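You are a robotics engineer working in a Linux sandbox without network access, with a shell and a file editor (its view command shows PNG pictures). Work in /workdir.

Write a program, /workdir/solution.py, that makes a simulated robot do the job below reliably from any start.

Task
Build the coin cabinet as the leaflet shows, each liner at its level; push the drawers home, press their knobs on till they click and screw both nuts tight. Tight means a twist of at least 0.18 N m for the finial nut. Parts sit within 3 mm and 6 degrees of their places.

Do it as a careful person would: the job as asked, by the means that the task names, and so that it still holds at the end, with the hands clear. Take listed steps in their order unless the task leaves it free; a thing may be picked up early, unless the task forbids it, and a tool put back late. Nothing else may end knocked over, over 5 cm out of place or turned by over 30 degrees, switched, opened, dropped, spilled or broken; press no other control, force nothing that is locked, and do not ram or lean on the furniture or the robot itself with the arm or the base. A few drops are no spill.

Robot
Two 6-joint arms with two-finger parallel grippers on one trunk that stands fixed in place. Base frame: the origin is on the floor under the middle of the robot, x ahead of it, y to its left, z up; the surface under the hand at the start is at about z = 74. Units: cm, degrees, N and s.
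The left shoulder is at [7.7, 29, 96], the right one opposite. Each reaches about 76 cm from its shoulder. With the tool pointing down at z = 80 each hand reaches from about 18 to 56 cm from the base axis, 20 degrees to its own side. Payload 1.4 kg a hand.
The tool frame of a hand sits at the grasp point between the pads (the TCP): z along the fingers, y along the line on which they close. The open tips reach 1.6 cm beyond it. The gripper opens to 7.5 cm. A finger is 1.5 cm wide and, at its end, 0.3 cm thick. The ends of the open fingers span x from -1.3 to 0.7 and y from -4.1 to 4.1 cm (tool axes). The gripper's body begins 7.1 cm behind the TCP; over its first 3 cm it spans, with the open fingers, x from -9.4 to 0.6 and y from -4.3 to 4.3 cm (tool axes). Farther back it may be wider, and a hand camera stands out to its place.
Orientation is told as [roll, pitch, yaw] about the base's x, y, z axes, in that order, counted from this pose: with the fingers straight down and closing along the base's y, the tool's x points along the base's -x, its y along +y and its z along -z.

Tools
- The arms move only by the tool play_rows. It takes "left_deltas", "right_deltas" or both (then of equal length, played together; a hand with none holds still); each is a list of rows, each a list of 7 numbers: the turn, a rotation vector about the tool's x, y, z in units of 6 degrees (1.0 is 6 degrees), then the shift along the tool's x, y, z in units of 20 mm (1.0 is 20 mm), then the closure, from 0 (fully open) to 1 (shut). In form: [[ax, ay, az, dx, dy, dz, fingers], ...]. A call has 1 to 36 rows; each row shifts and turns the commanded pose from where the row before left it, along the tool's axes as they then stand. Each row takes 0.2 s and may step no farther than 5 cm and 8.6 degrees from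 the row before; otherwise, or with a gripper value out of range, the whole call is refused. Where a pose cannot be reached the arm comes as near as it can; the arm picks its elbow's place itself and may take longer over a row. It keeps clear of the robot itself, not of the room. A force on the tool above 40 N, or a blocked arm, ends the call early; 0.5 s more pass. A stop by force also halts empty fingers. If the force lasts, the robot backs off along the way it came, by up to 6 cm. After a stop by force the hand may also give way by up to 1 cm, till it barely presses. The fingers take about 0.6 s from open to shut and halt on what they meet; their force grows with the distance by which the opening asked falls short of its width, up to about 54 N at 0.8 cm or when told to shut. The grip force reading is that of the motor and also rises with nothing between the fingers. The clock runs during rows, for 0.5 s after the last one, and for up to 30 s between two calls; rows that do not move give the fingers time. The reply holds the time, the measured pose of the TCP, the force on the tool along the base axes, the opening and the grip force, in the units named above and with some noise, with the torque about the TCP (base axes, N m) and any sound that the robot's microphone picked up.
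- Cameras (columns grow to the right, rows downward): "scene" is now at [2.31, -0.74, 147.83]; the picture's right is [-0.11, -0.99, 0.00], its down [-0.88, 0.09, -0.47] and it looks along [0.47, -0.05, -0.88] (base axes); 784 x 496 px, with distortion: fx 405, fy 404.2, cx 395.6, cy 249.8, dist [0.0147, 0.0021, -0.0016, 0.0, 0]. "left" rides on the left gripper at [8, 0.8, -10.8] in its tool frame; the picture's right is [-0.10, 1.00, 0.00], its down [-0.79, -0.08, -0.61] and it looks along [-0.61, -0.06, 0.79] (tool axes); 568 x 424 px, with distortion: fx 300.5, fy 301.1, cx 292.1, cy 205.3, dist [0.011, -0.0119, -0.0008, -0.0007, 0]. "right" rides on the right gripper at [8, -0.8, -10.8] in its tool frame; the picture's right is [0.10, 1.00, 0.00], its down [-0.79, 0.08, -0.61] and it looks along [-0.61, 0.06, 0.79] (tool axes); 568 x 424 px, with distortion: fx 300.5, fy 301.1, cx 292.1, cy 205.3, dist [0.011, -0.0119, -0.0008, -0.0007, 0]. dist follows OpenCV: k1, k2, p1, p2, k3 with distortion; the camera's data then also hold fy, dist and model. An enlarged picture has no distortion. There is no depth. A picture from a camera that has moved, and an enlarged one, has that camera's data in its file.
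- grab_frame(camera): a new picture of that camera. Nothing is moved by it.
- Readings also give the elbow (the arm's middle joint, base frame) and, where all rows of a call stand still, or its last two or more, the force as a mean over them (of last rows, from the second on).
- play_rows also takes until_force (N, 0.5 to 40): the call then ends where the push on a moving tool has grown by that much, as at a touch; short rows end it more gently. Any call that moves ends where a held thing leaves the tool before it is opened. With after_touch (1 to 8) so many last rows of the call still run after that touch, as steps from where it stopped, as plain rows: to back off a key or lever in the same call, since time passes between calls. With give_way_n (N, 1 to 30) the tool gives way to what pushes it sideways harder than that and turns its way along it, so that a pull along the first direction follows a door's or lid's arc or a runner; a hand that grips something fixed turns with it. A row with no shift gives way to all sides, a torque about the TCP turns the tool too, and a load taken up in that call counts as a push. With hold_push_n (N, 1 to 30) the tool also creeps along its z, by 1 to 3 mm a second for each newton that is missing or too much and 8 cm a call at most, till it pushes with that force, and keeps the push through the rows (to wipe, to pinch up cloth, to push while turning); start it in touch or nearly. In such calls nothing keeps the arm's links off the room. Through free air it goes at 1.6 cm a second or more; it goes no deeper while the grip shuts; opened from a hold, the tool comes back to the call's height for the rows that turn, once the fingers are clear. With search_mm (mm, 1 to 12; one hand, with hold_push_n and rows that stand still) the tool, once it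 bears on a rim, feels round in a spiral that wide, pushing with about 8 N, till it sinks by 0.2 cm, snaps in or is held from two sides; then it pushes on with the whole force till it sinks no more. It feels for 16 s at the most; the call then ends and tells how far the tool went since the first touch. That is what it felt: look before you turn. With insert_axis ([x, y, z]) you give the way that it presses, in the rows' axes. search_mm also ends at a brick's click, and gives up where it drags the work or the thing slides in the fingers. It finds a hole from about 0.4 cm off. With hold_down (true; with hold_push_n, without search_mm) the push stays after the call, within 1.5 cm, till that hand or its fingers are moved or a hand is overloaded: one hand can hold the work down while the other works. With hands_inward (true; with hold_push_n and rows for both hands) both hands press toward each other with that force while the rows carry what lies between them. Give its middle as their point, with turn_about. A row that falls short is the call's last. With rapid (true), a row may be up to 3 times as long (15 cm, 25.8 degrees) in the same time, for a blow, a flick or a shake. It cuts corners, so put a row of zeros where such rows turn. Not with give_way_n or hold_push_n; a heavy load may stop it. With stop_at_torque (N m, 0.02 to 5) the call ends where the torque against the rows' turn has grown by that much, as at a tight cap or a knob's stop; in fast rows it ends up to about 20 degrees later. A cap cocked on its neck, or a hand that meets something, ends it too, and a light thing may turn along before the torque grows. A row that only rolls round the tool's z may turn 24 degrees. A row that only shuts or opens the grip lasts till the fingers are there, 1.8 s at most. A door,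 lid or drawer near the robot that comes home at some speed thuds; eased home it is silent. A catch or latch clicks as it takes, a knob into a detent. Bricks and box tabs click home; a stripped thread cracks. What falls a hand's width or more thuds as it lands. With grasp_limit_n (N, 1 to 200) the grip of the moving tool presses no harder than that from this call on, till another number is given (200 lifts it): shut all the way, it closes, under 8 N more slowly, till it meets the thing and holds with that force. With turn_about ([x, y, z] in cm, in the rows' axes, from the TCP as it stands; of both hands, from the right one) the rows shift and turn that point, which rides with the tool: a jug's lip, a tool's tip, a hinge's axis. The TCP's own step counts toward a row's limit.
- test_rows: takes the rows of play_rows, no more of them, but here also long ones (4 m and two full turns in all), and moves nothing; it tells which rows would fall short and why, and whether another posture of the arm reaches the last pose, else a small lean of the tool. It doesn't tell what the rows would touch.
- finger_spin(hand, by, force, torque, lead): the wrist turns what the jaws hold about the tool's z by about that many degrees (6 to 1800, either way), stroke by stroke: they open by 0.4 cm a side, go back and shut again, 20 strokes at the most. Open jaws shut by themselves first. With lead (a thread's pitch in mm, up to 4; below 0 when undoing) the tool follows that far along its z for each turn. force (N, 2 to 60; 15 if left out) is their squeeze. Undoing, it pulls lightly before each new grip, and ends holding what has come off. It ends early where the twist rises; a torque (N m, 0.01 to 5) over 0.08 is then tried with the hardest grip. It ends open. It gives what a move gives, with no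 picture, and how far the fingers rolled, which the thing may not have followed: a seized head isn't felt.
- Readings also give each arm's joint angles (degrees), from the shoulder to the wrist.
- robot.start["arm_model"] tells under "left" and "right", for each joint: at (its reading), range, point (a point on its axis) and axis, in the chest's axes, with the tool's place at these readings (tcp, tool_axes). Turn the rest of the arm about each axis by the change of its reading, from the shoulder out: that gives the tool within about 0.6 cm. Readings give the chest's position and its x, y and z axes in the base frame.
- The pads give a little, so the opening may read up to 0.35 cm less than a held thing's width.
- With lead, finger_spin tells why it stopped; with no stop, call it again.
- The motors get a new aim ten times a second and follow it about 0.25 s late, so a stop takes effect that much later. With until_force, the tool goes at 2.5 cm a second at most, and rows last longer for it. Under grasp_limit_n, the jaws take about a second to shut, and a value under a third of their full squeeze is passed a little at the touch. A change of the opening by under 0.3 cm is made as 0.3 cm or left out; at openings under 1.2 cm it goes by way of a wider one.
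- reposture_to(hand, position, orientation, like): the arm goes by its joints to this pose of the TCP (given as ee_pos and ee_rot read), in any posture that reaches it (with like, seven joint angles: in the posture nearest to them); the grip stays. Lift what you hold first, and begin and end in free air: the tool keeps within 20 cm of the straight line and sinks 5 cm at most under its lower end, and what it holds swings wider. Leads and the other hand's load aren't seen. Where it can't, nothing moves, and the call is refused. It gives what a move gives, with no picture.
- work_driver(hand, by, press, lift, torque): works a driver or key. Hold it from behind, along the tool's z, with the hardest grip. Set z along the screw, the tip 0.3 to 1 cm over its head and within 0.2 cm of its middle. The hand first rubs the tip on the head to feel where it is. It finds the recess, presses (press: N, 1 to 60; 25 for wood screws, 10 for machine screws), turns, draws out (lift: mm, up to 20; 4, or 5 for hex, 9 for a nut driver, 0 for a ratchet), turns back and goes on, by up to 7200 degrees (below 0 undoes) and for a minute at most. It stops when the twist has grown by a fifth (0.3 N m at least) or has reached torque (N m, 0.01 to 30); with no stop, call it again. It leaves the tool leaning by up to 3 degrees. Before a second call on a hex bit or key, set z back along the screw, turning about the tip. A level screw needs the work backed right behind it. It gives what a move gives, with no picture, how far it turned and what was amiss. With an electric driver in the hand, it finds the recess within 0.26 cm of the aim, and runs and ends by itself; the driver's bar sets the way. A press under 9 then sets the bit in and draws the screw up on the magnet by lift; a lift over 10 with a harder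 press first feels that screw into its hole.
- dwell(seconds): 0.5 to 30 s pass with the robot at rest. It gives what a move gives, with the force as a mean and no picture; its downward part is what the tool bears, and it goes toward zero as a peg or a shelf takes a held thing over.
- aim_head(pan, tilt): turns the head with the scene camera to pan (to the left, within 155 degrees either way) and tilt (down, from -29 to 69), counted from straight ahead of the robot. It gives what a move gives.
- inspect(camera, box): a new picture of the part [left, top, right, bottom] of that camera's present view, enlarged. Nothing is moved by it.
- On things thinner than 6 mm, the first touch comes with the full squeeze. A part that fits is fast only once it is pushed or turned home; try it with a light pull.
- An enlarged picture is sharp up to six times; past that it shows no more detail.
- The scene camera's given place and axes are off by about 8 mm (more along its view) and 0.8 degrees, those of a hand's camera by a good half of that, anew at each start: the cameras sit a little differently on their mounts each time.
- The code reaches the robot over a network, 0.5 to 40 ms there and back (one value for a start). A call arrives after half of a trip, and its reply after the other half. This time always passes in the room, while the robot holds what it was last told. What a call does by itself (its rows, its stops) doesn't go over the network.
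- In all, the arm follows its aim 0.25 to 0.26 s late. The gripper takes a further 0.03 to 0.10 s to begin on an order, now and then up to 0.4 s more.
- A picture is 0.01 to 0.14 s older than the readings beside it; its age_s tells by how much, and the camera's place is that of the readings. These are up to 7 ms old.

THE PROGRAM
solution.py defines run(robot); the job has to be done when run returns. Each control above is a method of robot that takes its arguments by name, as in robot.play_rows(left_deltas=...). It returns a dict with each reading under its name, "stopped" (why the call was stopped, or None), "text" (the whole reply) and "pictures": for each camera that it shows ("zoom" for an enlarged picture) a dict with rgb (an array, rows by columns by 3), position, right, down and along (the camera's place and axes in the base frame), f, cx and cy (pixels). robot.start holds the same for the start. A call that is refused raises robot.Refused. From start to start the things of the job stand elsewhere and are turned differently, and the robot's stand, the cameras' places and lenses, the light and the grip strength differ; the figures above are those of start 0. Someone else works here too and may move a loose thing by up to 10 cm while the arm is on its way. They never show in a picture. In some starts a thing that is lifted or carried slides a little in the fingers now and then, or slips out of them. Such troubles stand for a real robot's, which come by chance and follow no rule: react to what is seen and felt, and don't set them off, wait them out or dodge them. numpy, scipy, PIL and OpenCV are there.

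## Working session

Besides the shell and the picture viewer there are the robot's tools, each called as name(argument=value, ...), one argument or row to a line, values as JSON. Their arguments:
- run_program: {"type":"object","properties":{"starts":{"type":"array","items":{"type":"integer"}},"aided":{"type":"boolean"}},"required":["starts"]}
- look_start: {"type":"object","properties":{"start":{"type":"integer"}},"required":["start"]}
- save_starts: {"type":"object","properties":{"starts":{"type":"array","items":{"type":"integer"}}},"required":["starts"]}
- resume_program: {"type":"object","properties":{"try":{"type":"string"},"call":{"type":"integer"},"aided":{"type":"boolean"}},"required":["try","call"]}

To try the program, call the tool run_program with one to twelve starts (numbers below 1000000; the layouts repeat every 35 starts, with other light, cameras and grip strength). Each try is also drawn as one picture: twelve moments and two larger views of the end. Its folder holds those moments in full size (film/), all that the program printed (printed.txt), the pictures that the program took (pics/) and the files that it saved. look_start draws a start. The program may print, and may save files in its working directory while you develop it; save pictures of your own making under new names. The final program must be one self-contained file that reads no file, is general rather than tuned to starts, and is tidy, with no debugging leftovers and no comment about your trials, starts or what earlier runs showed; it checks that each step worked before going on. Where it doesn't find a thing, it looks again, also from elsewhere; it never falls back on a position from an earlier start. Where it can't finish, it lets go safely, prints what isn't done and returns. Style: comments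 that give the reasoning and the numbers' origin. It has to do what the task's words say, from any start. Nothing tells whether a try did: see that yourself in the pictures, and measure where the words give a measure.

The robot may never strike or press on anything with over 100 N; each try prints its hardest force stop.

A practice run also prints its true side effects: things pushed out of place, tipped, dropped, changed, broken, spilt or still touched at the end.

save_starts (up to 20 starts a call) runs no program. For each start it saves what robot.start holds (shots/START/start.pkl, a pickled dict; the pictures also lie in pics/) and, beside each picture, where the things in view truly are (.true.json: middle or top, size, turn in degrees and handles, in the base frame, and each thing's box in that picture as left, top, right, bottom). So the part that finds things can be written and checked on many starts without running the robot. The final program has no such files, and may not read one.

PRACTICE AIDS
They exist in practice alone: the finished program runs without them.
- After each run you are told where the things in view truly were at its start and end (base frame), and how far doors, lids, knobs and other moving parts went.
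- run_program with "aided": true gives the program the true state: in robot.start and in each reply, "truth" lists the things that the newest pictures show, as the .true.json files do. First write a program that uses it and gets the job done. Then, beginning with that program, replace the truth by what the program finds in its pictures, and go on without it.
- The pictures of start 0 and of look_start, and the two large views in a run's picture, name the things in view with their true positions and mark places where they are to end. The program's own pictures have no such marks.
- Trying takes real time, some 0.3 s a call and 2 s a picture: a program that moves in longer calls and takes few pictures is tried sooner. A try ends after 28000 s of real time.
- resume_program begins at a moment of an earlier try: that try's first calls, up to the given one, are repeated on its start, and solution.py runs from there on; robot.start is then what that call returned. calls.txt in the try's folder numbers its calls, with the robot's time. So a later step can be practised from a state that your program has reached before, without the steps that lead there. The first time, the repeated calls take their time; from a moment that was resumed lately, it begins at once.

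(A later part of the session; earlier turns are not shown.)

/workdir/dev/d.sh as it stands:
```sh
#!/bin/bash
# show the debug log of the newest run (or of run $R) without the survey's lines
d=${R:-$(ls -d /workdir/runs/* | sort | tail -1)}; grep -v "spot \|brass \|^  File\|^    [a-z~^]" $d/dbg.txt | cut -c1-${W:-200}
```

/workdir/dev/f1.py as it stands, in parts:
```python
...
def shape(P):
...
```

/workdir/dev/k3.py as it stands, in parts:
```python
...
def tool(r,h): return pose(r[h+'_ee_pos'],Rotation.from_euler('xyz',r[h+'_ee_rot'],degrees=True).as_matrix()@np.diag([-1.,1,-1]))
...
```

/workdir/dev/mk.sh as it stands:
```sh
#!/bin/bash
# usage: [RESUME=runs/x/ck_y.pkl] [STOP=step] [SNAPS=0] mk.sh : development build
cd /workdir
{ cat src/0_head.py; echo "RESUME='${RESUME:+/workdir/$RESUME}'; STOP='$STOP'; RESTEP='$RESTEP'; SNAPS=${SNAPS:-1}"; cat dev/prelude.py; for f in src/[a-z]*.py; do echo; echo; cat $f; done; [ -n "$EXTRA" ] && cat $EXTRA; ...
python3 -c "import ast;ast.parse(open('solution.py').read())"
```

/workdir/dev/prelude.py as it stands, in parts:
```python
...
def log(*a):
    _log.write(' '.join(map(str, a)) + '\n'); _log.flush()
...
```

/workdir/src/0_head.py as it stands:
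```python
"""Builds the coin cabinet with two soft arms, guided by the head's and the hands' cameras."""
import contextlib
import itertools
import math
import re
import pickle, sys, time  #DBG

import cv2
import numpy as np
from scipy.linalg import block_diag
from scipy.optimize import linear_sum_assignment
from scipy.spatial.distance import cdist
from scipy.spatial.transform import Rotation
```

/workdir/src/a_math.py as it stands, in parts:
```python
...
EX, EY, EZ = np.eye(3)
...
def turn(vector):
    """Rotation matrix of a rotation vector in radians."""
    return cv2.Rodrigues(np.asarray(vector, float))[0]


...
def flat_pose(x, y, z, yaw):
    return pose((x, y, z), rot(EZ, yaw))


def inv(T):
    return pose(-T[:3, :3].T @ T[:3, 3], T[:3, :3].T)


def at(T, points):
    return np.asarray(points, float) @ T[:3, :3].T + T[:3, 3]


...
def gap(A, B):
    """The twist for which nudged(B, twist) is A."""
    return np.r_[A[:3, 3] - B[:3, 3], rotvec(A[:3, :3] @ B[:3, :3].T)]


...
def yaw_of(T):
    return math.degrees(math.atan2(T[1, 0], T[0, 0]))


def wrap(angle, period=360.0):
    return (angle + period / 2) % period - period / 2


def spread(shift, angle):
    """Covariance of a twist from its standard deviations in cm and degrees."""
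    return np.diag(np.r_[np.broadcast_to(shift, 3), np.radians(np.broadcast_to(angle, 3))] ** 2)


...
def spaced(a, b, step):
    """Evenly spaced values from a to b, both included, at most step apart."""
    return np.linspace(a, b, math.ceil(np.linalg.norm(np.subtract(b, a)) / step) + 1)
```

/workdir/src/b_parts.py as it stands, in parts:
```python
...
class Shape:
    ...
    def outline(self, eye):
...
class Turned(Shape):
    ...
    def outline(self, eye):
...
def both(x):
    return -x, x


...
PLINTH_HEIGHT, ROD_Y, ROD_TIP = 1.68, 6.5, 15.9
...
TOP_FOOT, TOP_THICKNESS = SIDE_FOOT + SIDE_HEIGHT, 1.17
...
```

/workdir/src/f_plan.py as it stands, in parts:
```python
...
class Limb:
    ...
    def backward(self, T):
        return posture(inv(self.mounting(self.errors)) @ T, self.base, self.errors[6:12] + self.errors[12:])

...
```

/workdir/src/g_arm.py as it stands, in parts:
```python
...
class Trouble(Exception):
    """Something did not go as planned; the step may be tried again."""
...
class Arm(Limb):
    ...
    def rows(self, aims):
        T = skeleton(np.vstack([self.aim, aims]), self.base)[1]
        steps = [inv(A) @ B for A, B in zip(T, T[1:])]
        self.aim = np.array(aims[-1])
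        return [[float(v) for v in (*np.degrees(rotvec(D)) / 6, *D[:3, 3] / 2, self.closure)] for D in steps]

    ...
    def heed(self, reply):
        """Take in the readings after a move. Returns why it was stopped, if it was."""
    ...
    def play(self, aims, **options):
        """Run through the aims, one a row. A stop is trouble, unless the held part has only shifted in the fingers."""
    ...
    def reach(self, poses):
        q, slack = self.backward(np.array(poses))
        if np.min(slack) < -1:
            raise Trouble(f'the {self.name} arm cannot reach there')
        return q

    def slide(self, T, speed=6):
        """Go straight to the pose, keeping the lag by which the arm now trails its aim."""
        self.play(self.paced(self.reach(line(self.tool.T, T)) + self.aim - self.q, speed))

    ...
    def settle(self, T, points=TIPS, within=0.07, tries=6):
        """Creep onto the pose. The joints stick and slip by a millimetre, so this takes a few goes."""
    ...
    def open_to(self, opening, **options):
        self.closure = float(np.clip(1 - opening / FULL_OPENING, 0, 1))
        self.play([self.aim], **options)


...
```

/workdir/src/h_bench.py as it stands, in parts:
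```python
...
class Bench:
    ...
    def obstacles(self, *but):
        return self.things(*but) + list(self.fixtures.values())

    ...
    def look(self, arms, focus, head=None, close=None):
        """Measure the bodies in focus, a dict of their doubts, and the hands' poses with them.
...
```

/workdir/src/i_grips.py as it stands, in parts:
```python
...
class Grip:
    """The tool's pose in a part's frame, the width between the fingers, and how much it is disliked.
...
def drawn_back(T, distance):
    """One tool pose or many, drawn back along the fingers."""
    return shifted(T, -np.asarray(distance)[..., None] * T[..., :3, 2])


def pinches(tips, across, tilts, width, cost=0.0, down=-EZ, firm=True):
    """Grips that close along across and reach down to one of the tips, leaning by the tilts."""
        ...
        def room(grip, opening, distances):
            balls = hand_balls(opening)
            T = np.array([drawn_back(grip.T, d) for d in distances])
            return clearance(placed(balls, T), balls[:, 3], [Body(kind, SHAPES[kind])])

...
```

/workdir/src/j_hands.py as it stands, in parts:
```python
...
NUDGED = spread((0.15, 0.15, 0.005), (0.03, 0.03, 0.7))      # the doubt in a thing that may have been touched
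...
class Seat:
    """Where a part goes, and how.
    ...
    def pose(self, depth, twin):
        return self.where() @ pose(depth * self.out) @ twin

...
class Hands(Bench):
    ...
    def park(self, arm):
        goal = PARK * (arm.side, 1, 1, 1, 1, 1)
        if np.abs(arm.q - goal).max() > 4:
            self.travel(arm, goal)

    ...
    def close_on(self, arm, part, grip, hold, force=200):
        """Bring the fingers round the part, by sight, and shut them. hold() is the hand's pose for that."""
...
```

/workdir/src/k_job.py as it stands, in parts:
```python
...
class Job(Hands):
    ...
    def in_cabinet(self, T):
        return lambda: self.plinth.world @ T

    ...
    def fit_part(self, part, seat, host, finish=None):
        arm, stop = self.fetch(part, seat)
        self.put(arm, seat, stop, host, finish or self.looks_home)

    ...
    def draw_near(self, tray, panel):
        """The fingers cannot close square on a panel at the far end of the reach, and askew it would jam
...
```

```bash
cd /workdir; cat src/c_vision.py src/e_find.py
```

```text
# ---------------------------------------------------------------------------
# Seeing: the known shapes are laid over the pictures and pulled onto the edges in them.
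# ---------------------------------------------------------------------------
class Body:
    """A part, a hand or a camera: a pose in its parent's frame and how well that is known."""

    def __init__(self, name, shape=None, T=None, cov=None, parent=None):
        self.name, self.shape, self.parent = name, shape, parent
        self.T = np.eye(4) if T is None else T
        self.cov = spread(1, 3) if cov is None else cov

    @property
    def world(self):
        return self.T if self.parent is None else self.parent.world @ self.T

    def attach(self, parent):
        world = self.world
        self.parent = parent
        self.T = world if parent is None else inv(parent.world) @ world

    def lineage(self):
        return [self] + ([] if self.parent is None else self.parent.lineage())


def camera_pose(picture):
    axes = np.column_stack([picture['right'], picture['down'], picture['along']])
    return pose(picture['position'], Rotation.from_matrix(axes).as_matrix())


class View:
    """One picture with its lens. The camera is a Body, so that a fit can correct it."""

    def __init__(self, picture, camera):
        self.camera = camera
        self.rgb = np.ascontiguousarray(picture['rgb'])
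        self.size = np.array(self.rgb.shape[1::-1])
        self.f = np.array([picture['f'], picture.get('fy', picture['f'])], float)
        self.centre = np.array([picture['cx'], picture['cy']], float) + PIXEL_CENTRE
        self.dist = np.array(picture.get('dist', np.zeros(5)), float)
        # A soft logarithm makes an edge in shadow count like one in the light.
        self.tone = np.log(cv2.GaussianBlur(self.rgb.astype(np.float32), (0, 0), 0.7) + 25.0)
        self.usable = np.zeros(self.rgb.shape[:2], np.uint8)
        self.usable[3:-5, 3:-3] = 1

    def project(self, points):
        """Pixels and depths of points in the base frame."""
        c = at(inv(self.camera.world), points)
        depth = c[..., 2]
        x, y = (np.clip(c[..., i] / np.maximum(depth, 0.1), -2, 2) for i in (0, 1))
        k1, k2, p1, p2, k3 = self.dist
        r2 = np.minimum(x * x + y * y, 2.5)
        radial = 1 + r2 * (k1 + r2 * (k2 + r2 * k3))
        xd = x * radial + 2 * p1 * x * y + p2 * (r2 + 2 * x * x)
        yd = y * radial + p1 * (r2 + 2 * y * y) + 2 * p2 * x * y
        return np.stack([xd, yd], -1) * self.f + self.centre, depth

    def rays(self, pixels):
        K = np.array([[self.f[0], 0, self.centre[0]], [0, self.f[1], self.centre[1]], [0, 0, 1]])
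        xy = cv2.undistortPoints(np.asarray(pixels, float).reshape(-1, 1, 2), K, self.dist)[:, 0]
        return unit(np.c_[xy, np.ones(len(xy))]) @ self.camera.world[:3, :3].T

    def on_level(self, pixels, z):
        """Where the rays through these pixels meet the level z."""
        d, eye = self.rays(pixels), self.camera.world[:3, 3]
        return eye + d * ((z - eye[2]) / d[:, 2:])

    def shows(self, pixels):
        px = np.rint(pixels).astype(int)
        ok = np.all((px >= 0) & (px < self.size), axis=-1)
        px = np.clip(px, 0, self.size - 1)
        return ok & (self.usable[px[..., 1], px[..., 0]] > 0)

    def cover(self, points):
        """Leave out the part of the picture that a solid with these corners takes up."""
        fill_hull(self.usable, self.project(points)[0], 0)

    def cover_balls(self, centres, radii):
        sight = unit(centres - self.camera.world[:3, 3])
        u = unit(np.cross(sight, self.camera.world[:3, 1]))
        angles = np.linspace(0, 2 * np.pi, 10, endpoint=False)[:, None, None]
        pixels, depths = self.project(centres + (1.1 * radii + 0.2)[:, None] * (np.cos(angles) * u + np.sin(angles) * np.cross(sight, u)))
        for k in np.flatnonzero(depths.min(0) > 1):
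            fill_hull(self.usable, pixels[:, k], 0)

    def sample(self, image, pixels):
        grid = np.asarray(pixels, np.float32)
        shape = grid.shape[:-1]
        grid = grid.reshape(shape[0], -1, 2)
        out = cv2.remap(image, grid[..., 0], grid[..., 1], cv2.INTER_LINEAR, borderMode=cv2.BORDER_REPLICATE)
        return out.reshape(shape + image.shape[2:])


def hidden(points, eye, bodies):
    """Which points are cut off from the eye by a solid of one of the bodies."""
    out = np.zeros(len(points), bool)
    start = points + 0.04 * unit(eye - points)
    for body in bodies:
        back = inv(body.world)
        p = at(back, start)
        d = at(back, eye) - p
        d[np.abs(d) < 1e-9] = 1e-9
        lo, hi = body.shape.bounds
        a, b = (lo - p) / d, (hi - p) / d
        near = np.flatnonzero(~out & (np.maximum(np.minimum(a, b).max(1), 0) < np.minimum(np.maximum(a, b).min(1), 1)))
        if len(near):
            p, d = p[near, None], d[near, None]
            a, b = (body.shape.lo + 0.005 - p) / d, (body.shape.hi - 0.005 - p) / d
            out[near] = (np.maximum(np.minimum(a, b).max(2), 0) < np.minimum(np.maximum(a, b).min(2), 1)).any(1)
    return out


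class Trace:
    """The visible outline of one body in one view, with the picture's edges across it."""

    def __init__(self, view, body, blockers, reach):
        self.view, self.body, self.reach = view, body, reach
        T, eye = body.world, view.camera.world[:3, 3]
        local, along = body.shape.outline(at(inv(T), eye))
        points = at(T, local)
        px, depth = view.project(points)
        step = view.project(at(T, local + 0.02 * along))[0] - px
        length = np.linalg.norm(step, axis=1)
        per_cm = view.f[0] / np.maximum(depth, 1)
        # Edges seen end on tell nothing, and samples nearer than 3 pixels tell the same.
        keep = (depth > 2) & view.shows(px) & (length > 0.005 * per_cm)
        share = np.minimum(length / 0.02 * body.shape.step / 3.0, 1)
        keep &= np.diff(np.floor(np.cumsum(share)), prepend=0) > 0
        self.index = np.flatnonzero(keep)
        blockers = [b for b in blockers if b is not body or not isinstance(b.shape, Turned)]
        if len(self.index):
            self.index = self.index[~hidden(points[self.index], eye, blockers)]
        self.local, self.pixels = local[self.index], px[self.index]
        self.noise = np.hypot(EDGE_NOISE, SHAPE_ERROR * per_cm[self.index])
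        self.count = len(self.index)
        if self.count:
            tangent = unit(step[self.index])
            self.normal = tangent[:, ::-1] * (1, -1)
            if reach:
                self.read_edges(tangent)

    def read_edges(self, tangent):
        view = self.view
        across = np.arange(-self.reach - 3, self.reach + 4)
        line = self.pixels[:, None] + across[:, None] * self.normal[:, None]
        strip = line[:, :, None] + np.arange(-2, 3)[:, None] * tangent[:, None, None]
        tone = view.sample(view.tone, strip).mean(2)
        slope = (tone[:, 2:] - tone[:, :-2]) / 2
        grey = slope.mean(2, keepdims=True)
        # A change of hue counts more than one of brightness, which grain and shadows also make.
        power = np.sqrt(grey[..., 0] ** 2 + 2 * ((slope - grey) ** 2).sum(2))
        left, mid, right = power[:, 1:-3], power[:, 2:-2], power[:, 3:-1]
        crisp = mid - 0.7 * np.minimum(power[:, :-4], power[:, 4:])
        peak = (mid > left) & (mid >= right) & view.shows(line[:, 3:-3])
        self.strength = np.where(peak, np.clip((crisp - 0.006) / 0.03, 0, 1), 0)
        self.offset = across[3:-3] + 0.5 * (left - right) / np.minimum(left - 2 * mid + right, -1e-9) * peak

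    def moved(self):
        """How far each sample now lies across its edge from where the picture was read."""
        return ((self.view.project(at(self.body.world, self.local))[0] - self.pixels) * self.normal).sum(1)

    def slopes(self, free):
        """Derivatives of moved() by the twists of the free bodies."""
        view = self.view
        points = at(self.body.world, self.local)
        cam = view.camera.world
        c = at(inv(cam), points)
        n = self.normal * view.f
        g = (np.c_[n, -(n * c[:, :2]).sum(1) / c[:, 2]] / c[:, 2:]) @ cam[:3, :3].T
        J = np.zeros((self.count, 6 * len(free)))
        carried, carrying = self.body.lineage(), view.camera.lineage()
        for i, body in enumerate(free):
            sign = (body in carried) - (body in carrying)
            if sign:
                axes = np.eye(3) if body.parent is None else body.parent.world[:3, :3]
                J[:, 6 * i:6 * i + 6] = sign * np.c_[g @ axes, np.cross(points - body.world[:3, 3], g) @ axes]
        return J

    def match(self, width):
        """Per sample, the way to the likeliest edge within about width pixels, and its weight."""
        way = self.offset - self.moved()[:, None]
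        merit = self.strength * np.exp(-0.5 * (way / width) ** 2)
        best = merit.argmax(1)
        rows = np.arange(self.count)
        return way[rows, best], merit[rows, best]

    def commit(self):
        """Forget all edges but the ones on which the samples lie now."""
        way = np.abs(self.offset - self.moved()[:, None]) + 99 * (self.strength == 0)
        self.strength = self.strength * ((way == way.min(1, keepdims=True)) & (way < 1.2 + self.noise[:, None]))


def coarse_search(traces, free, prior, rng):
    """The twist, drawn from the prior, under which most samples fall on edges."""
    J = np.vstack([t.slopes(free) for t in traces])
    reach = traces[0].reach
    strength = np.vstack([t.strength for t in traces]).astype(np.float32)
    pick = rng.permutation(len(J))[:500]
    J, strength = J[pick], strength[pick]
    root = np.linalg.cholesky(prior)
    # Search along the few directions of the prior that move the outline most.
    _, gain, basis = np.linalg.svd(J @ root / math.sqrt(len(J)), full_matrices=False)
    basis = basis[gain > 0.5]
    if not len(basis):
        return np.zeros(len(prior))
    gain = gain[:len(basis)]
    A = (J @ root @ basis.T).astype(np.float32)
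    rows = np.arange(len(J))[:, None] * (2 * reach + 3)
    draws = rng.normal(size=(len(basis), 2500)) * 1.3
    draws[:, 0] = 0
    for width in np.geomspace(max(reach / 8, 1.2), 1.0, 5):
        ridge = np.zeros_like(strength)
        for k in range(-int(3 * width), int(3 * width) + 1):
            moved = np.roll(strength, k, 1)
            moved[:, :max(k, 0)] = moved[:, moved.shape[1] + min(k, 0):] = 0
            ridge = np.maximum(ridge, moved * math.exp(-0.5 * (k / width) ** 2))
        ridge = np.pad(ridge, ((0, 0), (1, 1))).ravel()
        cols = np.clip(np.rint(A @ draws.astype(np.float32)).astype(int) + reach + 1, 0, 2 * reach + 2)
        score = ridge[rows + cols].mean(0) - 0.002 * (draws ** 2).sum(0)
        elite = draws[:, np.argsort(-score)[:40]]
        draws = np.repeat(elite, 25, 1)
        draws += rng.normal(size=draws.shape) * np.minimum(0.7 * width / gain, 0.6)[:, None]
        draws[:, ::25] = elite
    return root @ basis.T @ elite[:, 0]


def doubt_of(bodies):
    return block_diag(*[b.cov + 1e-12 * np.eye(6) for b in bodies])


def set_poses(bodies, poses):
    for body, T in zip(bodies, poses):
        body.T = T


def nudge_all(bodies, twist):
    for i, body in enumerate(bodies):
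        body.T = nudged(body.T, twist[6 * i:6 * i + 6])


def refine(traces, free, start, widths):
    """Least squares on the traces' matches, and on the free bodies' poses as they were at the start.

    Each free body gets its new covariance as .found_cov.
    """
    info = np.linalg.inv(doubt_of(free))
    for width in widths:
        off = np.concatenate([gap(b.T, T) for b, T in zip(free, start)])
        H, pull = info.copy(), -info @ off
        for t in traces:
            way, weight = t.match(width)
            J = t.slopes(free)
            # Neighbouring samples share their errors: a trace counts as 30 samples at most.
            weight = weight * min(1, 30 / t.count) / t.noise ** 2
            H += J.T @ (J * weight[:, None])
            pull += J.T @ (way * weight)
        nudge_all(free, np.linalg.solve(H, pull))
    cov = np.linalg.inv(H)
    for i, body in enumerate(free):
        body.found_cov = cov[6 * i:6 * i + 6, 6 * i:6 * i + 6]


def fit(views, seen, free, blockers, searches=None, start=None):
    """Correct the poses of the free bodies so that the seen ones lie on the views' edges.

    searches lists pairs like (seen, free) for which a coarse search comes first. The free bodies' doubts
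    are counted from start, or else from where they are. Returns the traces.
    """
    rng = np.random.default_rng(0)
    start = start or [b.T for b in free]

    def trace(bodies, reach):
        traces = [Trace(v, b, blockers, reach) for v in views for b in bodies]
        return [t for t in traces if t.count >= 3]

    for shown, moved in [(seen, free)] if searches is None else searches:
        traces = trace(shown, 0)
        if traces:
            J = np.vstack([t.slopes(moved) for t in traces])
            doubt = np.percentile(np.sqrt(((J @ doubt_of(moved)) * J).sum(1)), 85)
            if doubt > 1.0:
                traces = trace(shown, int(np.clip(3 * doubt + 2, 5, 70)))
                nudge_all(moved, coarse_search(traces, moved, doubt_of(moved), rng))
    for widths in ((2.5, 2.0, 1.5), (1.5, 1.0, 1.0, 0.8, 0.8)):
        traces = trace(seen, 6)
        refine(traces, free, start, widths)
    return traces


def support(traces, bodies):
    """The share of the bodies' visible outline that lies on edges, and the number of samples that do."""
    good = total = 0
    for t in traces:
        if t.body in bodies:
            way, weight = t.match(0.7 + 0.7 * t.noise[:, None])
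            good, total = good + int(((np.abs(way) < 0.8 + t.noise) & (weight > 0.15)).sum()), total + t.count
    return good / max(total, 1), good
# ---------------------------------------------------------------------------
# Finding things with no idea where they are: the head's pictures are redrawn as seen from
# straight above, and each part's upper face is tried at every place and turn.
# ---------------------------------------------------------------------------
MAP_CORNER, MAP_SIZE, MAP_STEP, POOL = np.array([12.0, -64.0]), (720, 1280), 0.1, 4
# Colours as log(red / green), log(blue / green) and log(green), less those of the table top,
# which takes out the light's and the camera's cast.
COLOURS = {'mahogany': (0.37, 0.0, -0.72), 'tray': (-0.13, 0.2, 0.0), 'green': (-0.76, -0.05, -0.27),
           'red': (0.73, 0.19, -0.9), 'blue': (-0.53, 0.75, -0.57), 'orange': (0.34, -0.47, -0.38)}
# For each kind: the height of the face that is searched for, and its colour.
FACES = {'left tray': (TRAY_HEIGHT, 'tray'), 'right tray': (TRAY_HEIGHT, 'tray'), 'plinth': (PLINTH_HEIGHT, 'mahogany'),
         'top': (TOP_THICKNESS, 'mahogany'), 'left side': (SIDE_HEIGHT, 'mahogany'), 'right side': (SIDE_HEIGHT, 'mahogany'),
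         'back': (11.5, None), 'drawer': (1.2, None), 'board': (4.0, 'mahogany'),
         **{colour: (0.55, colour) for colour in WELL_RADII}}


def log_colour(rgb):
    red, green, blue = np.moveaxis(np.log(np.asarray(rgb, np.float32) + 4), -1, 0)
    return np.stack([red - green, blue - green, green], -1)


def likeness(colour, name):
    return np.exp(-0.5 * (((colour - np.float32(COLOURS[name])) / np.float32((0.1, 0.1, 0.5))) ** 2).sum(-1))


def cell_of(xy):
    return (np.asarray(xy)[..., :2] - MAP_CORNER) / MAP_STEP


def fill_hull(image, pixels, value=1):
    """Paint the convex hull of (column, row) points."""
    hull = cv2.convexHull(np.rint(np.clip(pixels, -5000, 5000) * 8).astype(np.int32))
    cv2.fillConvexPoly(image, hull, value, cv2.LINE_8, 3)


class Overview:
    """The head camera's pictures of the whole table, coarsest first."""

    def __init__(self, views):
        self.views, self.eye = views, views[0].camera.world[:3, 3]
        self.maps, self.table = {}, 0
        colour = self.from_above(TABLE_Z)[::5, ::5].reshape(-1, 3)
        wood = (colour[:, 0] > 0.15) & (colour[:, 0] < 0.55) & (colour[:, 1] < -0.25) & (colour[:, 2] > 4.2)
        self.maps, self.table = {}, np.median(colour[wood], 0)

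    def from_above(self, level):
        level = round(level, 1)
        if level not in self.maps:
            # The way from the table into a picture is smooth: it is worked out at every 8th cell.
            cells = np.moveaxis(np.mgrid[3.5:MAP_SIZE[0]:8, 3.5:MAP_SIZE[1]:8], 0, -1)
            points = np.dstack([cells * MAP_STEP + MAP_CORNER, np.full(cells.shape[:2], level)])
            rgb = np.zeros(MAP_SIZE + (3,), np.uint8)
            for view in self.views:
                pixels = cv2.resize(view.project(points)[0].astype(np.float32), MAP_SIZE[::-1])
                shown = cv2.remap(view.usable, pixels, None, cv2.INTER_NEAREST) > 0
                np.copyto(rgb, view.sample(view.rgb, pixels), where=shown[..., None])
            self.maps[level] = np.where(rgb.any(2, keepdims=True), log_colour(rgb) - self.table, np.float32(0))
        return self.maps[level]

    def flattened(self, points, level):
        """The cells, as (column, row), on which points fall in the view from above."""
        return cell_of(self.eye + (points - self.eye) * ((level - self.eye[2]) / (points[:, 2:] - self.eye[2])))[:, ::-1]

    def layers(self, level, material):
        """Pooled maps of edges in 8 directions, then of the material, then of its absence."""
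        colour = self.from_above(level)
        smooth = cv2.GaussianBlur(colour * np.float32((1.5, 1.5, 1)), (0, 0), 1.0)
        dx, dy = (cv2.Sobel(smooth, -1, *order, scale=1 / 8) for order in ((0, 1), (1, 0)))
        xx, yy, xy = ((a * b) @ np.ones(3, np.float32) for a, b in ((dx, dx), (dy, dy), (dx, dy)))
        layers = []
        for k in range(8):
            c, s = math.cos(k * np.pi / 8), math.sin(k * np.pi / 8)
            across, along = s * s * xx - 2 * s * c * xy + c * c * yy, c * c * xx + 2 * s * c * xy + s * s * yy
            edge = np.clip((np.sqrt(np.abs(across)) - np.sqrt(np.abs(along)) - 0.015) / 0.04, 0, 1)
            layers.append(cv2.dilate(edge, np.ones((7, 7))))
        like = cv2.blur(likeness(colour, material), (5, 5)) if material else 0 * xx
        return np.rint(100 * np.array(layers + [like, 1 - like])[:, ::POOL, ::POOL]).astype(np.int16)

    def guesses(self, kind, foot, yaws, count, near=None):
        """The poses at which the kind's upper face matches best, within near = (point, radius)."""
        shape, (height, material) = SHAPES[kind], FACES[kind]
        on_face = np.flatnonzero(np.abs(shape.points[:, 2] - height) < 1e-6)
        on_face = on_face[np.linspace(0, len(on_face) - 1, 90).astype(int)]
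        lo, hi = shape.points[on_face, :2].min(0), shape.points[on_face, :2].max(0)
        inset = np.minimum(0.8, (hi - lo) / 2)
        rim = np.array([(a, b) for a in np.linspace(0, 1, 9) for b in np.linspace(0, 1, 9) if {a, b} & {0, 1}])
        spots = np.vstack([shape.points[on_face, :2], lo + inset + rim * (hi - lo - 2 * inset), lo - 0.8 + rim * (hi - lo + 1.6)])
        headings = np.arctan2(shape.along[on_face, 1], shape.along[on_face, 0])
        pad = 66
        layers = np.pad(self.layers(foot + height, material), ((0, 0), (pad, pad), (pad, pad)))
        rows, columns = np.array(MAP_SIZE) // POOL
        scores = np.zeros((len(yaws), rows, columns), np.int16)
        for score, yaw in zip(scores, np.radians(yaws)):
            cells = np.rint(spots @ turn(yaw * EZ)[:2, :2].T / (MAP_STEP * POOL)).astype(int) + pad
            which = np.r_[np.rint((headings + yaw) * 8 / np.pi).astype(int) % 8, [8] * len(rim), [9] * len(rim)]
            for k, (i, j) in zip(which, cells):
                score += layers[k, i:i + rows, j:j + columns]
        places = np.moveaxis(np.mgrid[:rows, :columns], 0, -1) * MAP_STEP * POOL + MAP_CORNER
        if near is not None:
            scores[:, np.linalg.norm(places - near[0][:2], axis=-1) > near[1]] = 0
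        found = []
        for _ in range(count):
            k, i, j = np.unravel_index(scores.argmax(), scores.shape)
            found.append(flat_pose(*places[i, j], foot, yaws[k]))
            scores[np.abs(wrap(yaws - yaws[k])) < 15, max(i - 4, 0):i + 5, max(j - 4, 0):j + 5] = 0
        return found

    def coloured(self, part):
        """Whether a liner has its own colour; the other parts are told apart by their shapes."""
        if part.kind not in WELL_RADII:
            return True
        spots = [(x, y, 0.55) for x in (-3.5, -0.8, 0.8, 3.5) for y in (-4.5, -1.7, 1.7, 4.5)]
        view = self.views[0]
        colour = log_colour(view.sample(view.rgb, view.project(at(part.world, spots))[0])) - self.table
        return max(WELL_RADII, key=lambda name: likeness(colour, name).sum()) == part.kind

    def brass(self, level, known):
        """How much each cell looks like brass: as red as the table, far less blue, and not dark."""
        colour = cv2.GaussianBlur(self.from_above(level), (0, 0), 0.8)
        mask = np.clip((-colour[..., 1] - 0.15) / 0.2, 0, 1) * np.clip((0.3 - colour[..., 0]) / 0.08, 0, 1)
        mask *= colour[..., 2] > -1.2
        # The glints are white; they lie inside the patches.
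        mask = cv2.morphologyEx(mask, cv2.MORPH_CLOSE, cv2.getStructuringElement(cv2.MORPH_ELLIPSE, (7, 7)))
        for body in known:
            for lo, hi in zip(body.shape.lo, body.shape.hi):
                fill_hull(mask, self.flattened(at(body.world, corners(lo - 0.1, hi + 0.1)), level), 0)
        return mask

    def silhouette(self, body, level, corner, size):
        patch = np.zeros(size, np.float32)
        ring = np.array([(math.cos(a), math.sin(a), 0) for a in np.linspace(0, 2 * np.pi, 16, endpoint=False)])
        rings = [self.flattened(at(body.world, r * ring + z * EZ), level) - corner[::-1] for z, r in body.shape.profile]
        for a, b in zip(rings, rings[1:]):
            fill_hull(patch, np.vstack([a, b]))
        return patch

    def explain(self, mask, level, body):
        """Shift a round part onto the brass near it. Returns how well they agree, from 0 to 1."""
        corner = np.rint(self.flattened(at(body.T, [(0, 0, 0.8)]), level)[0, ::-1]).astype(int) - 30
        patch = self.silhouette(body, level, corner, (61, 61))
        window = cv2.getRectSubPix(mask, (77, 77), tuple(float(c) for c in corner[::-1] + 30))
        # Brass just outside of the silhouette speaks against it as much as a gap inside.
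        halo = cv2.dilate(patch, cv2.getStructuringElement(cv2.MORPH_ELLIPSE, (13, 13))) - patch
        inside, outside = (cv2.matchTemplate(window, image, cv2.TM_CCORR) for image in (patch, halo))
        _, agreement, _, (j, i) = cv2.minMaxLoc(inside / (patch.sum() + outside))
        body.T = shifted(body.T, (np.array([i, j, 8]) - 8) * MAP_STEP)
        return agreement


def sheet_corners(view, table):
    """The leaflet's corners in the picture, clockwise from the top left: the topmost large white patch."""
    colour = log_colour(cv2.blur(view.rgb, (2, 2))) - table
    white = (colour[..., 1] > 0.25) & (colour[..., 2] > -0.1) & (np.abs(colour[..., 0] + 0.15) < 0.2) & (view.usable > 0)
    white = cv2.morphologyEx(white.astype(np.uint8), cv2.MORPH_OPEN, np.ones((3, 3)))
    outlines = cv2.findContours(cv2.dilate(white, np.ones((2, 2))), cv2.RETR_EXTERNAL, cv2.CHAIN_APPROX_SIMPLE)[0]
    large = [o for o in outlines if cv2.contourArea(o) > 3000]
    if not large:
        return None
    hull = cv2.convexHull(min(large, key=lambda o: o[:, 0, 1].min()))
    quad = cv2.approxPolyN(hull.astype(np.float32), 4).reshape(4, 2)
    return quad[np.argsort(np.arctan2(*(quad - quad.mean(0)).T[::-1]))]


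# The leaflet is an A3 sheet that leans back by 30 degrees. The parts boxes of its steps 4 to 7
# show each level's liner at these places, in cm from the top left corner.
SHEET, SHEET_LEAN = (42.0, 29.7), 30
LINER_ICONS = ((29.2, 3.9), (37.3, 3.9), (4.9, 12.6), (13.0, 12.6))


def liner_order(view, quad):
    """The liners' colours from the lowest drawer up; quad holds the sheet's corners in the view."""
    H = cv2.getPerspectiveTransform(np.float32([(0, 0), (1, 0), (1, 1), (0, 1)]) * np.float32(SHEET), np.float32(quad))
    # Hue and strength of the printed colours against the white paper, as in log_colour.
    prints = {'green': (-0.7, -0.2), 'red': (1.0, 0.0), 'blue': (-0.5, 0.55), 'orange': (0.55, -0.7)}
    match = []
    for icon in LINER_ICONS:
        spots = np.dstack(np.meshgrid(np.linspace(-1.1, 0.9, 21), np.linspace(-0.8, 0.8, 17))) + icon
        colour = log_colour(view.sample(view.rgb, cv2.perspectiveTransform(spots, H))).reshape(-1, 3)
        tint = colour[:, :2] - np.median(colour[:, :2], 0)
        tint = tint[np.argsort(-np.linalg.norm(tint, axis=1))[:25]].mean(0)
        match.append(unit(list(prints.values())) @ unit(tint))
    levels, colours = linear_sum_assignment(match, maximize=True)
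    sure = np.array(match)[levels, colours].min() > 0.6
    return [list(prints)[k] for k in colours] if sure else None
```

```bash
cd /workdir; dev/pa <<'E'
@@ b_
<<<<
KNOB_HOLE, PIN_LENGTH = 1.32, 0.7
====
KNOB_HOLE, PIN_LENGTH = 1.32, 0.7
# A nut sits on the rod's tip this far above the top, and its thread takes it down by a millimetre a turn.
NUT_WIDTH, NUT_RUN, NUT_PITCH = 2.6, 0.65, 0.1
>>>>
@@ i_
<<<<
        # It can be spun only from straight above.
        'nut': …firm=False),
====
        'nut': pinches([(0, 0, 0.35)], EY, (-45, -30, 0, 30, 45), NUT_WIDTH)
        + pinches([(-0.3, 0, 0.75)], EY, (49, 53), NUT_WIDTH, 1, firm=False),
>>>>
<<<<
def twins(kind):
====
def spinners():
    """Grips for turning a nut. The grasp point lies beside the wrist's axis, so a small lean keeps the wrist
    more still. The nut lies well inside the pads, since at their straight edge it would be squeezed out."""
    return [pinches([(0, 0, 0.35)], EY, (tilt,), NUT_WIDTH)[0].T @ pose((0.35, 0, 0)) for tilt in (-8, 0, -16, 8)]


def twins(kind):
>>>>
@@ g_
<<<<
    def paced(self, way
====
    def twist(self, way, torque):
        """Turn through the postures, one a row, from where the hand is. Returns whether the torque grew by so much."""
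        self.aim = way[0]
        stopped = self.heed(self.robot.play_rows(**{self.name + '_deltas': self.rows(way[1:])}, stop_at_torque=torque))
        if stopped and 'torque' not in stopped:
            raise Trouble(f'the {self.name} arm {stopped}')
        return bool(stopped)

    def paced(self, way
>>>>
@@ j_
<<<<
        arm.open_to(0, grasp_limit_n=force)
        log(' closed'…            raise Trouble(f'the fingers missed the {part.name}')
====
        self.pinch(arm, part, grip, force)

    def pinch(self, arm, part, grip, force):
        opening = arm.opening
        arm.open_to(0, grasp_limit_n=force)
        log(' closed', arm.opening)  #DBG
        if not max(grip.width - (1 if grip.askew else 0.4), grip.width / 3) < arm.opening < grip.width + 0.3:
            arm.open_to(opening)
            arm.slide(drawn_back(arm.tool.T, grip.back))
            raise Trouble(f'the fingers missed the {part.name}')
>>>>
<<<<
(1 if grip.askew else 0.4)
====
(0.4 if force == 200 else 1)
>>>>
@@ k_
<<<<
    def fit_nut(self, nut, y):…        pass
====
    def fit_nut(self, nut, y):
        rest = TOP_FOOT + TOP_THICKNESS + NUT_RUN
        self.fit_part(nut, Seat(self.in_cabinet(pose((0, y, rest))), {self.plinth: NUDGED, self.top: LOOSE_FIT},
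                                (ROD_TIP - rest,), air=0.7), self.plinth)

    def longest_stroke(self, nut):
        """By how many degrees the nut can be turned in one stroke at most, and the arm and the grip that begin it."""
        strokes = []
        for arm, T in itertools.product(self.arms, spinners()):
            poses = np.array([flat_pose(0, 0, 0, -angle) @ T for angle in range(0, 720, 6)])
            q, slack = arm.backward(nut.world @ poses)
            good = (slack > 4) & (arm.room(q, self.obstacles(nut), NUT_WIDTH + 1.8, wary=False) > 0.2)
            good[1:] &= np.abs(np.diff(q, axis=0)).max(1) < 20
            strokes += [(6 * good[k:].argmin() - 6, arm, Grip(poses[k], NUT_WIDTH, 0, 3.3)) for k in range(60)]
        return max(strokes, key=lambda stroke: stroke[0])

    def screw_tight(self, nut):
        """Run the nut down with a light grip until it bears, then tighten it slowly with the hardest."""
        def hold(angle):
            return nut.world @ flat_pose(0, 0, -NUT_PITCH * angle / 360, -angle) @ grip.T

        span, arm, grip = self.longest_stroke(nut)
        log('SCREW', arm.name, span)  #DBG
        if span < 45:
            raise Trouble(f'no hand can turn the {nut.name}')
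        self.park(arm.other)
        self.close_on(arm, nut, grip, lambda: hold(0), 20)
        home, bears = TOP_FOOT + TOP_THICKNESS, False
        for _ in range(int(NUT_RUN / NUT_PITCH * 360 / span) + 8):
            angles = spaced(0, min(span, 70), 2) if bears else spaced(0, span, 8)
            felt = arm.twist(arm.reach([hold(angle) for angle in angles]), TIGHT if bears else TIGHT / 2)
            turned = wrap(-yaw_of(arm.tool.T @ inv(hold(0))) - 120) + 120
            log('  stroke', round(turned), felt, arm.torque, gap(arm.tool.T, hold(turned))[:3], arm.opening, 'z %.2f' % (nut.T[2, 3] - home))  #DBG
            arm.open_to(NUT_WIDTH + 1.6)
            nut.T[2, 3] = home if felt else max(home, nut.T[2, 3] - NUT_PITCH * turned / 360)
            if bears and felt:
                break
            bears = felt
            arm.play(arm.reach([hold(angle) for angle in spaced(turned, 0, 8)]))
            # Each grip pulls the soft arm's aim a little aside, which would add up.
            arm.aim = arm.q
            arm.settle(hold(0), within=0.1, tries=4)
            self.pinch(arm, nut, grip, 200 if bears else 20)
        else:
            raise Trouble(f'the {nut.name} does not get tight')
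        arm.slide(drawn_back(arm.tool.T, grip.back))
        around = at(nut.world, nut.shape.corners)
        seen = self.look([arm], {self.top: LOOSE_FIT, nut: spread((0.03, 0.03, 0.3), 0.3)}, around, around)
        log('  nut', seen, nut.T[:3, 3] - (0, 0, home))  #DBG
        if not seen or nut.T[2, 3] > home + 0.4:
            raise Trouble(f'the {nut.name} is not down on the top')
>>>>
<<<<
LOOSE_FIT = 
====
TIGHT = 0.3         # N m; 0.18 are asked for, and the pads slip on the knurl long before the thread could strip
LOOSE_FIT = 
>>>>
<<<<
        steps += [('top', self.fit_top), ('draw right', lambda: self.draw_near(tray, self.board)),…
                  ('board', self.fit_board), (
====
        steps += [('top', self.fit_top), ('draw right', lambda: self.draw_near(tray, self.board))]
        for i, (nut, y) in enumerate(zip(self.nuts, both(ROD_Y))):
            steps += [(f'nut {i + 1}', lambda n=nut, y=y: self.fit_nut(n, y)), (f'screw {i + 1}', lambda n=nut: self.screw_tight(n))]
        steps += [('board', self.fit_board), (
>>>>
E
RESUME=runs/030_start0/ck_nut_1.pkl dev/mk.sh
```

```text
(no output)
```

resume_program(
  try="030_start0",
  call=1286,
)

```text
start 0: the program ran to its end; ended at 1497 s after 12 calls; force stops 0; side effects: cc nut1 is still touched; picture: runs/037_start0/film.png
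truly, at the start (base frame, cm): cabinet plinth middle [51.1, -2.7, 82.0], turned -92.0 degrees; cabinet side middle [52.9, 35.8, 80.8], turned 179.0 degrees; cabinet side middle [52.6, 17.8, 80.8], turned 179.0 degrees; cabinet back middle [58.2, 26.8, 80.5], turned -91.0 degrees; coin drawer middle [31.9, 34.6, 75.9], turned -91.0 degrees; dime liner middle [42.1, -19.7, 75.7], turned -90.0 degrees; coin drawer middle [31.7, 19.6, 75.9], turned -91.0 degrees; cent liner middle [28.6, -13.6, 75.7], turned -116.0 degrees; coin drawer middle [44.3, 34.5, 75.9], turned -91.0 degrees; nickel liner middle [42.1, -32.7, 75.7], turned -90.0 degrees; coin drawer middle [44.1, 19.5, 75.9], turned -91.0 degrees; quarter liner middle [31.3, -32.7, 75.7], turned -90.0 degrees; cabinet top middle [54.3, -22.3, 76.8], turned -90.0 degrees; name board middle [58.7, -39.0, 76.8], turned -90.0 degrees; drawer knob middle [30.6, -45.1, 75.7], turned -134.0 degrees; drawer knob middle [34.7, -42.7, 76.1], turned -90.0 degrees
truly, at the end (base frame, cm): cabinet plinth middle [40.5, -1.3, 82.0], turned -112.0 degrees; cabinet side middle [42.9, 4.5, 81.4], turned -112.0 degrees; cabinet side middle [38.2, -7.1, 81.4], turned 68.0 degrees; cabinet back middle [45.0, -3.1, 81.5], turned -112.0 degrees; coin drawer middle [40.0, -1.0, 79.9], turned -112.0 degrees; coin drawer middle [39.9, -1.2, 76.9], turned -112.0 degrees; coin drawer middle [39.9, -1.1, 85.5], turned -112.0 degrees; coin drawer middle [39.9, -1.0, 82.7], turned -112.0 degrees; quarter liner middle [40.1, -1.2, 85.7], turned -112.0 degrees; cabinet top middle [40.5, -1.2, 88.6], turned -112.0 degrees; drawer knob middle [35.0, 0.9, 77.0], turned 68.0 degrees; drawer knob middle [35.0, 0.9, 85.6], turned 68.0 degrees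; drawer knob middle [35.0, 1.0, 82.8], turned -112.0 degrees; drawer knob middle [35.0, 1.0, 80.0], turned -112.0 degrees; finial nut middle [42.8, -33.4, 75.9], turned -59.0 degrees; finial nut middle [38.0, -7.7, 92.0], turned -88.0 degrees
failed at nut 1 ight, radius, angle), (up, out, around) = np.array(samples).transpose(1, 2, 0)
                                                 ~~~~~~~~~~~~~~~~~~~~~~~~~~~^^^^^^^^^
ValueError: axes don't match array
```

```bash
cd /workdir; W=175 dev/d.sh | grep -v "^travel\|   step\|^      [a-z]\|^ closed\|REPLY"
```

```text
=== CHECKPOINT nut 1 call 1286 real 56 t None
TAKE nut 1 right score -1.2 tcp [-0.62  0.    1.99] z [ 0.71  0.   -0.71] x [-0.71  0.   -0.71] to [38.11 -7.34 89.21] 53
 look #1 c1291 True [0.9] right [-0.06 -0.01 -0.03 -0.    0.15 -0.04] 
 at grip, miss [-0.03 -0.01  0.06 -0.25  0.05  0.08] opening 4.40
PUT nut 1 right [38.11 -7.34 89.21] 0
Traceback (most recent call last):
ValueError: axes don't match array
```

```bash
cd /workdir; dev/pa <<'E'
@@ j_
<<<<
s.shape.outline(at(inv(s.world), point + EZ))[0])
====
s.shape.outline(at(inv(s.world), self.head.T[:3, 3]))[0])
>>>>
@@ b_
<<<<
        (height, radius, angle), (up
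====
        if not samples:
            return self.points, self.along
        (height, radius, angle), (up
>>>>
E
cat dev/d.sh; RESUME=runs/030_start0/ck_nut_1.pkl dev/mk.sh
```

```text
#!/bin/bash
# show the debug log of the newest run (or of run $R) without the survey's lines
d=${R:-$(ls -d /workdir/runs/* | sort | tail -1)}; grep -v "spot \|brass \|^  File\|^    [a-z~^]" $d/dbg.txt | cut -c1-${W:-200}
```

resume_program(
  try="030_start0",
  call=1286,
)

```text
start 0: the program ran to its end; ended at 1788 s after 174 calls; force stops 0; side effects: cc nut0 is still touched; picture: runs/038_start0/film.png
truly, at the start (base frame, cm): cabinet plinth middle [51.1, -2.7, 82.0], turned -92.0 degrees; cabinet side middle [52.9, 35.8, 80.8], turned 179.0 degrees; cabinet side middle [52.6, 17.8, 80.8], turned 179.0 degrees; cabinet back middle [58.2, 26.8, 80.5], turned -91.0 degrees; coin drawer middle [31.9, 34.6, 75.9], turned -91.0 degrees; dime liner middle [42.1, -19.7, 75.7], turned -90.0 degrees; coin drawer middle [31.7, 19.6, 75.9], turned -91.0 degrees; cent liner middle [28.6, -13.6, 75.7], turned -116.0 degrees; coin drawer middle [44.3, 34.5, 75.9], turned -91.0 degrees; nickel liner middle [42.1, -32.7, 75.7], turned -90.0 degrees; coin drawer middle [44.1, 19.5, 75.9], turned -91.0 degrees; quarter liner middle [31.3, -32.7, 75.7], turned -90.0 degrees; cabinet top middle [54.3, -22.3, 76.8], turned -90.0 degrees; name board middle [58.7, -39.0, 76.8], turned -90.0 degrees; drawer knob middle [30.6, -45.1, 75.7], turned -134.0 degrees; drawer knob middle [34.7, -42.7, 76.1], turned -90.0 degrees
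truly, at the end (base frame, cm): cabinet plinth middle [40.5, -1.3, 82.0], turned -112.0 degrees; cabinet side middle [42.9, 4.5, 81.4], turned -112.0 degrees; cabinet side middle [38.2, -7.2, 81.4], turned 68.0 degrees; coin drawer middle [40.0, -1.0, 79.9], turned -112.0 degrees; coin drawer middle [39.9, -1.2, 76.9], turned -112.0 degrees; coin drawer middle [39.9, -1.1, 85.5], turned -112.0 degrees; coin drawer middle [40.0, -1.0, 82.7], turned -112.0 degrees; cabinet top middle [40.5, -1.3, 88.6], turned -112.0 degrees; drawer knob middle [35.0, 0.8, 77.0], turned 68.0 degrees; drawer knob middle [35.0, 0.9, 85.6], turned 68.0 degrees; drawer knob middle [35.0, 1.0, 82.8], turned -112.0 degrees; drawer knob middle [35.0, 1.0, 80.0], turned -112.0 degrees; finial nut middle [43.0, 4.7, 90.3], turned -76.0 degrees; finial nut middle [38.1, -7.4, 89.7], turned -104.0 degrees; drawer parts board middle [42.8, 26.7, 75.6], turned -92.0 degrees; coin cabinet leaflet middle [73.5, 0.2, 87.3], turned -93.0 degrees
failed at nut 2 ~~~~^^^^^^^^^^^^^^^^^^^^^^^^^^^^^^^^
  File "solution.py", line 2183, in see_held
    raise Trouble(f'the {part.name} or its place is not seen')
<run_path>.Trouble: the nut 2 or its place is not seen
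```

```bash
cd /workdir; W=175 dev/d.sh | grep -v "^travel\|   step\|^      [a-z]\|^ closed\|REPLY"
```

```text
=== CHECKPOINT nut 1 call 1286 real 1 t None
TAKE nut 1 right score -1.2 tcp [-0.62  0.    1.99] z [ 0.71  0.   -0.71] x [-0.71  0.   -0.71] to [38.11 -7.34 89.21] 53
 look #1 c1291 True [0.92] right [-0.06 -0.01 -0.04  0.    0.15 -0.03] 
 at grip, miss [-0.06 -0.04  0.06 -0.02  0.04  0.09] opening 4.40
PUT nut 1 right [38.11 -7.34 89.21] 0
 watch left from [-23.16   5.7    4.55] sine 0.74 [np.float64(0.28), np.float64(0.32), np.float64(0.9)]
 look #2 c1305 True [0.88, 0.83, 0.88] right [-0.03 -0.18 -0.03 -0.41  0.2  -0.15] left [-0.23 -0.07 -0.02  0.09  0.31 -0.66] 
  line up: miss 0.51 [-0.08 -0.47  0.14 -0.23  0.18 -0.69]
 look #3 c1311 True [0.91, 0.91, 0.87] right [-0.01 -0.02 -0.02 -0.07  0.08 -0.03] left [-0.03 -0.01  0.01 -0.05  0.08  0.  ] 
  line up: miss 0.14 [ 0.06  0.12  0.01  0.26 -0.34  0.15]
   wiggle 0.60: 0.05 [-0.04 -0.   -0.   -0.33 -0.57  0.09] lag [-0.  -0.7  0.3  1.3  0.2  0.5] F [-0.5 -0.4 -1.4]
 look #4 c1332 True [0.91, 0.9, 0.89] right [ 0.05  0.01  0.18  0.08 -0.2  -0.03] left [-0.    0.01  0.01  0.03  0.03 -0.04] 
  fed in: off 0.10
 look #5 c1338 True [0.92, 0.81, 0.91] right [-0.15  0.03 -0.14 -0.03  0.38  0.24] left [-0.01 -0.02 -0.03  0.04  0.02 -0.09] 
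 placed nut 1 off 0.13 [ 0.   -0.05 -0.08  0.91  0.99  0.15]
=== CHECKPOINT screw 1 call 1338 real 75 t 1534.6
SCREW right 240
 look #6 c1344 True [0.94] right [ 0.11  0.03  0.04 -0.06 -0.43 -0.04] 
 at grip, miss [ 0.08  0.02 -0.01 -0.02 -0.05  0.02] opening 4.40
  stroke 239 False [-0.08  0.    0.05] [-0.12  0.03 -0.09] 2.55 z 0.52
  stroke 239 False [-0.1  -0.13  0.04] [-0.1   0.05  0.06] 2.49 z 0.46
  stroke 239 False [-0.04 -0.03  0.05] [-0.13  0.08  0.04] 2.49 z 0.39
  stroke 239 False [-0.08  0.07  0.08] [-0.12  0.08  0.04] 2.49 z 0.32
  stroke 239 False [-0.09  0.03  0.08] [-0.15  0.14  0.06] 2.49 z 0.26
  stroke 239 False [-0.07  0.02  0.07] [-0.15  0.09  0.01] 2.49 z 0.19
  stroke 239 False [ 0.02 -0.09  0.03] [-0.12  0.04  0.03] 2.49 z 0.12
  stroke 238 False [-0.02 -0.2   0.06] [-0.14  0.09  0.11] 2.49 z 0.06
  stroke 239 False [-0.01  0.11  0.1 ] [-0.09 -0.02  0.03] 2.49 z 0.00
  stroke 20 True [-0.08  0.16 -0.13] [-0.02 -0.05  0.08] 2.49 z 0.00
  stroke 11 True [ 0.22 -0.12  0.03] [ 0.03 -0.09 -0.01] 2.49 z 0.00
 look #7 c1415 True [0.83, 0.78, 0.84] right [ 0.17  0.01 -0.09 -0.04 -0.4  -0.12] 
  nut True [-0.02 -6.52 -0.23]
=== CHECKPOINT nut 2 call 1415 real 269 t 1744.1
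TAKE nut 2 right score -0.4 tcp [0.18 0.   2.1 ] z [-0.5   0.   -0.87] x [ 0.87  0.   -0.5 ] to [43.11  4.74 89.2 ] -142
 look #8 c1420 True [0.93] right [-0.07 -0.07  0.02 -0.59  0.26 -0.01] 
 at grip, miss [-0.02  0.01  0.07  0.15 -0.22 -0.03] opening 4.40
PUT nut 2 right [43.05  4.65 89.2 ] 0
 watch left from [ 0.62 24.16  2.38] sine 1.00 [np.float64(0.51), np.float64(0.28), np.float64(0.98)]
 look #9 c1435 True [0.91, 0.89, 0.9] right [-0.19 -0.09 -0.09 -0.17  0.53  0.16] left [-0.07  0.06 -0.09  0.24  0.38  0.12] 
  line up: miss 0.41 [-0.37 -0.07  0.01 -0.25  1.61  1.08]
 look #10 c1442 True [0.88, 0.89, 0.91] right [-0.01 -0.05 -0.08 -0.05  0.16 -0.21] left [-0.02  0.02 -0.01 -0.01  0.05  0.02] 
  line up: miss 0.19 [-0.06 -0.07 -0.14 -0.09  0.62 -0.52]
 look #11 c1460 False [0.91, 0.91, 0.88] right [ 0.    0.07  0.07  0.15 -0.03  0.11] left [ 0.02 -0.02 -0.    0.04 -0.14 -0.08] 
 look #12 c1460 False [0.87, 0.88, 0.84] right [ 0.01  0.1   0.06  0.19 -0.03  0.13] left [ 0.02 -0.02 -0.01  0.08 -0.17 -0.09] 
Traceback (most recent call last):
<run_path>.Trouble: the nut 2 or its place is not seen
```

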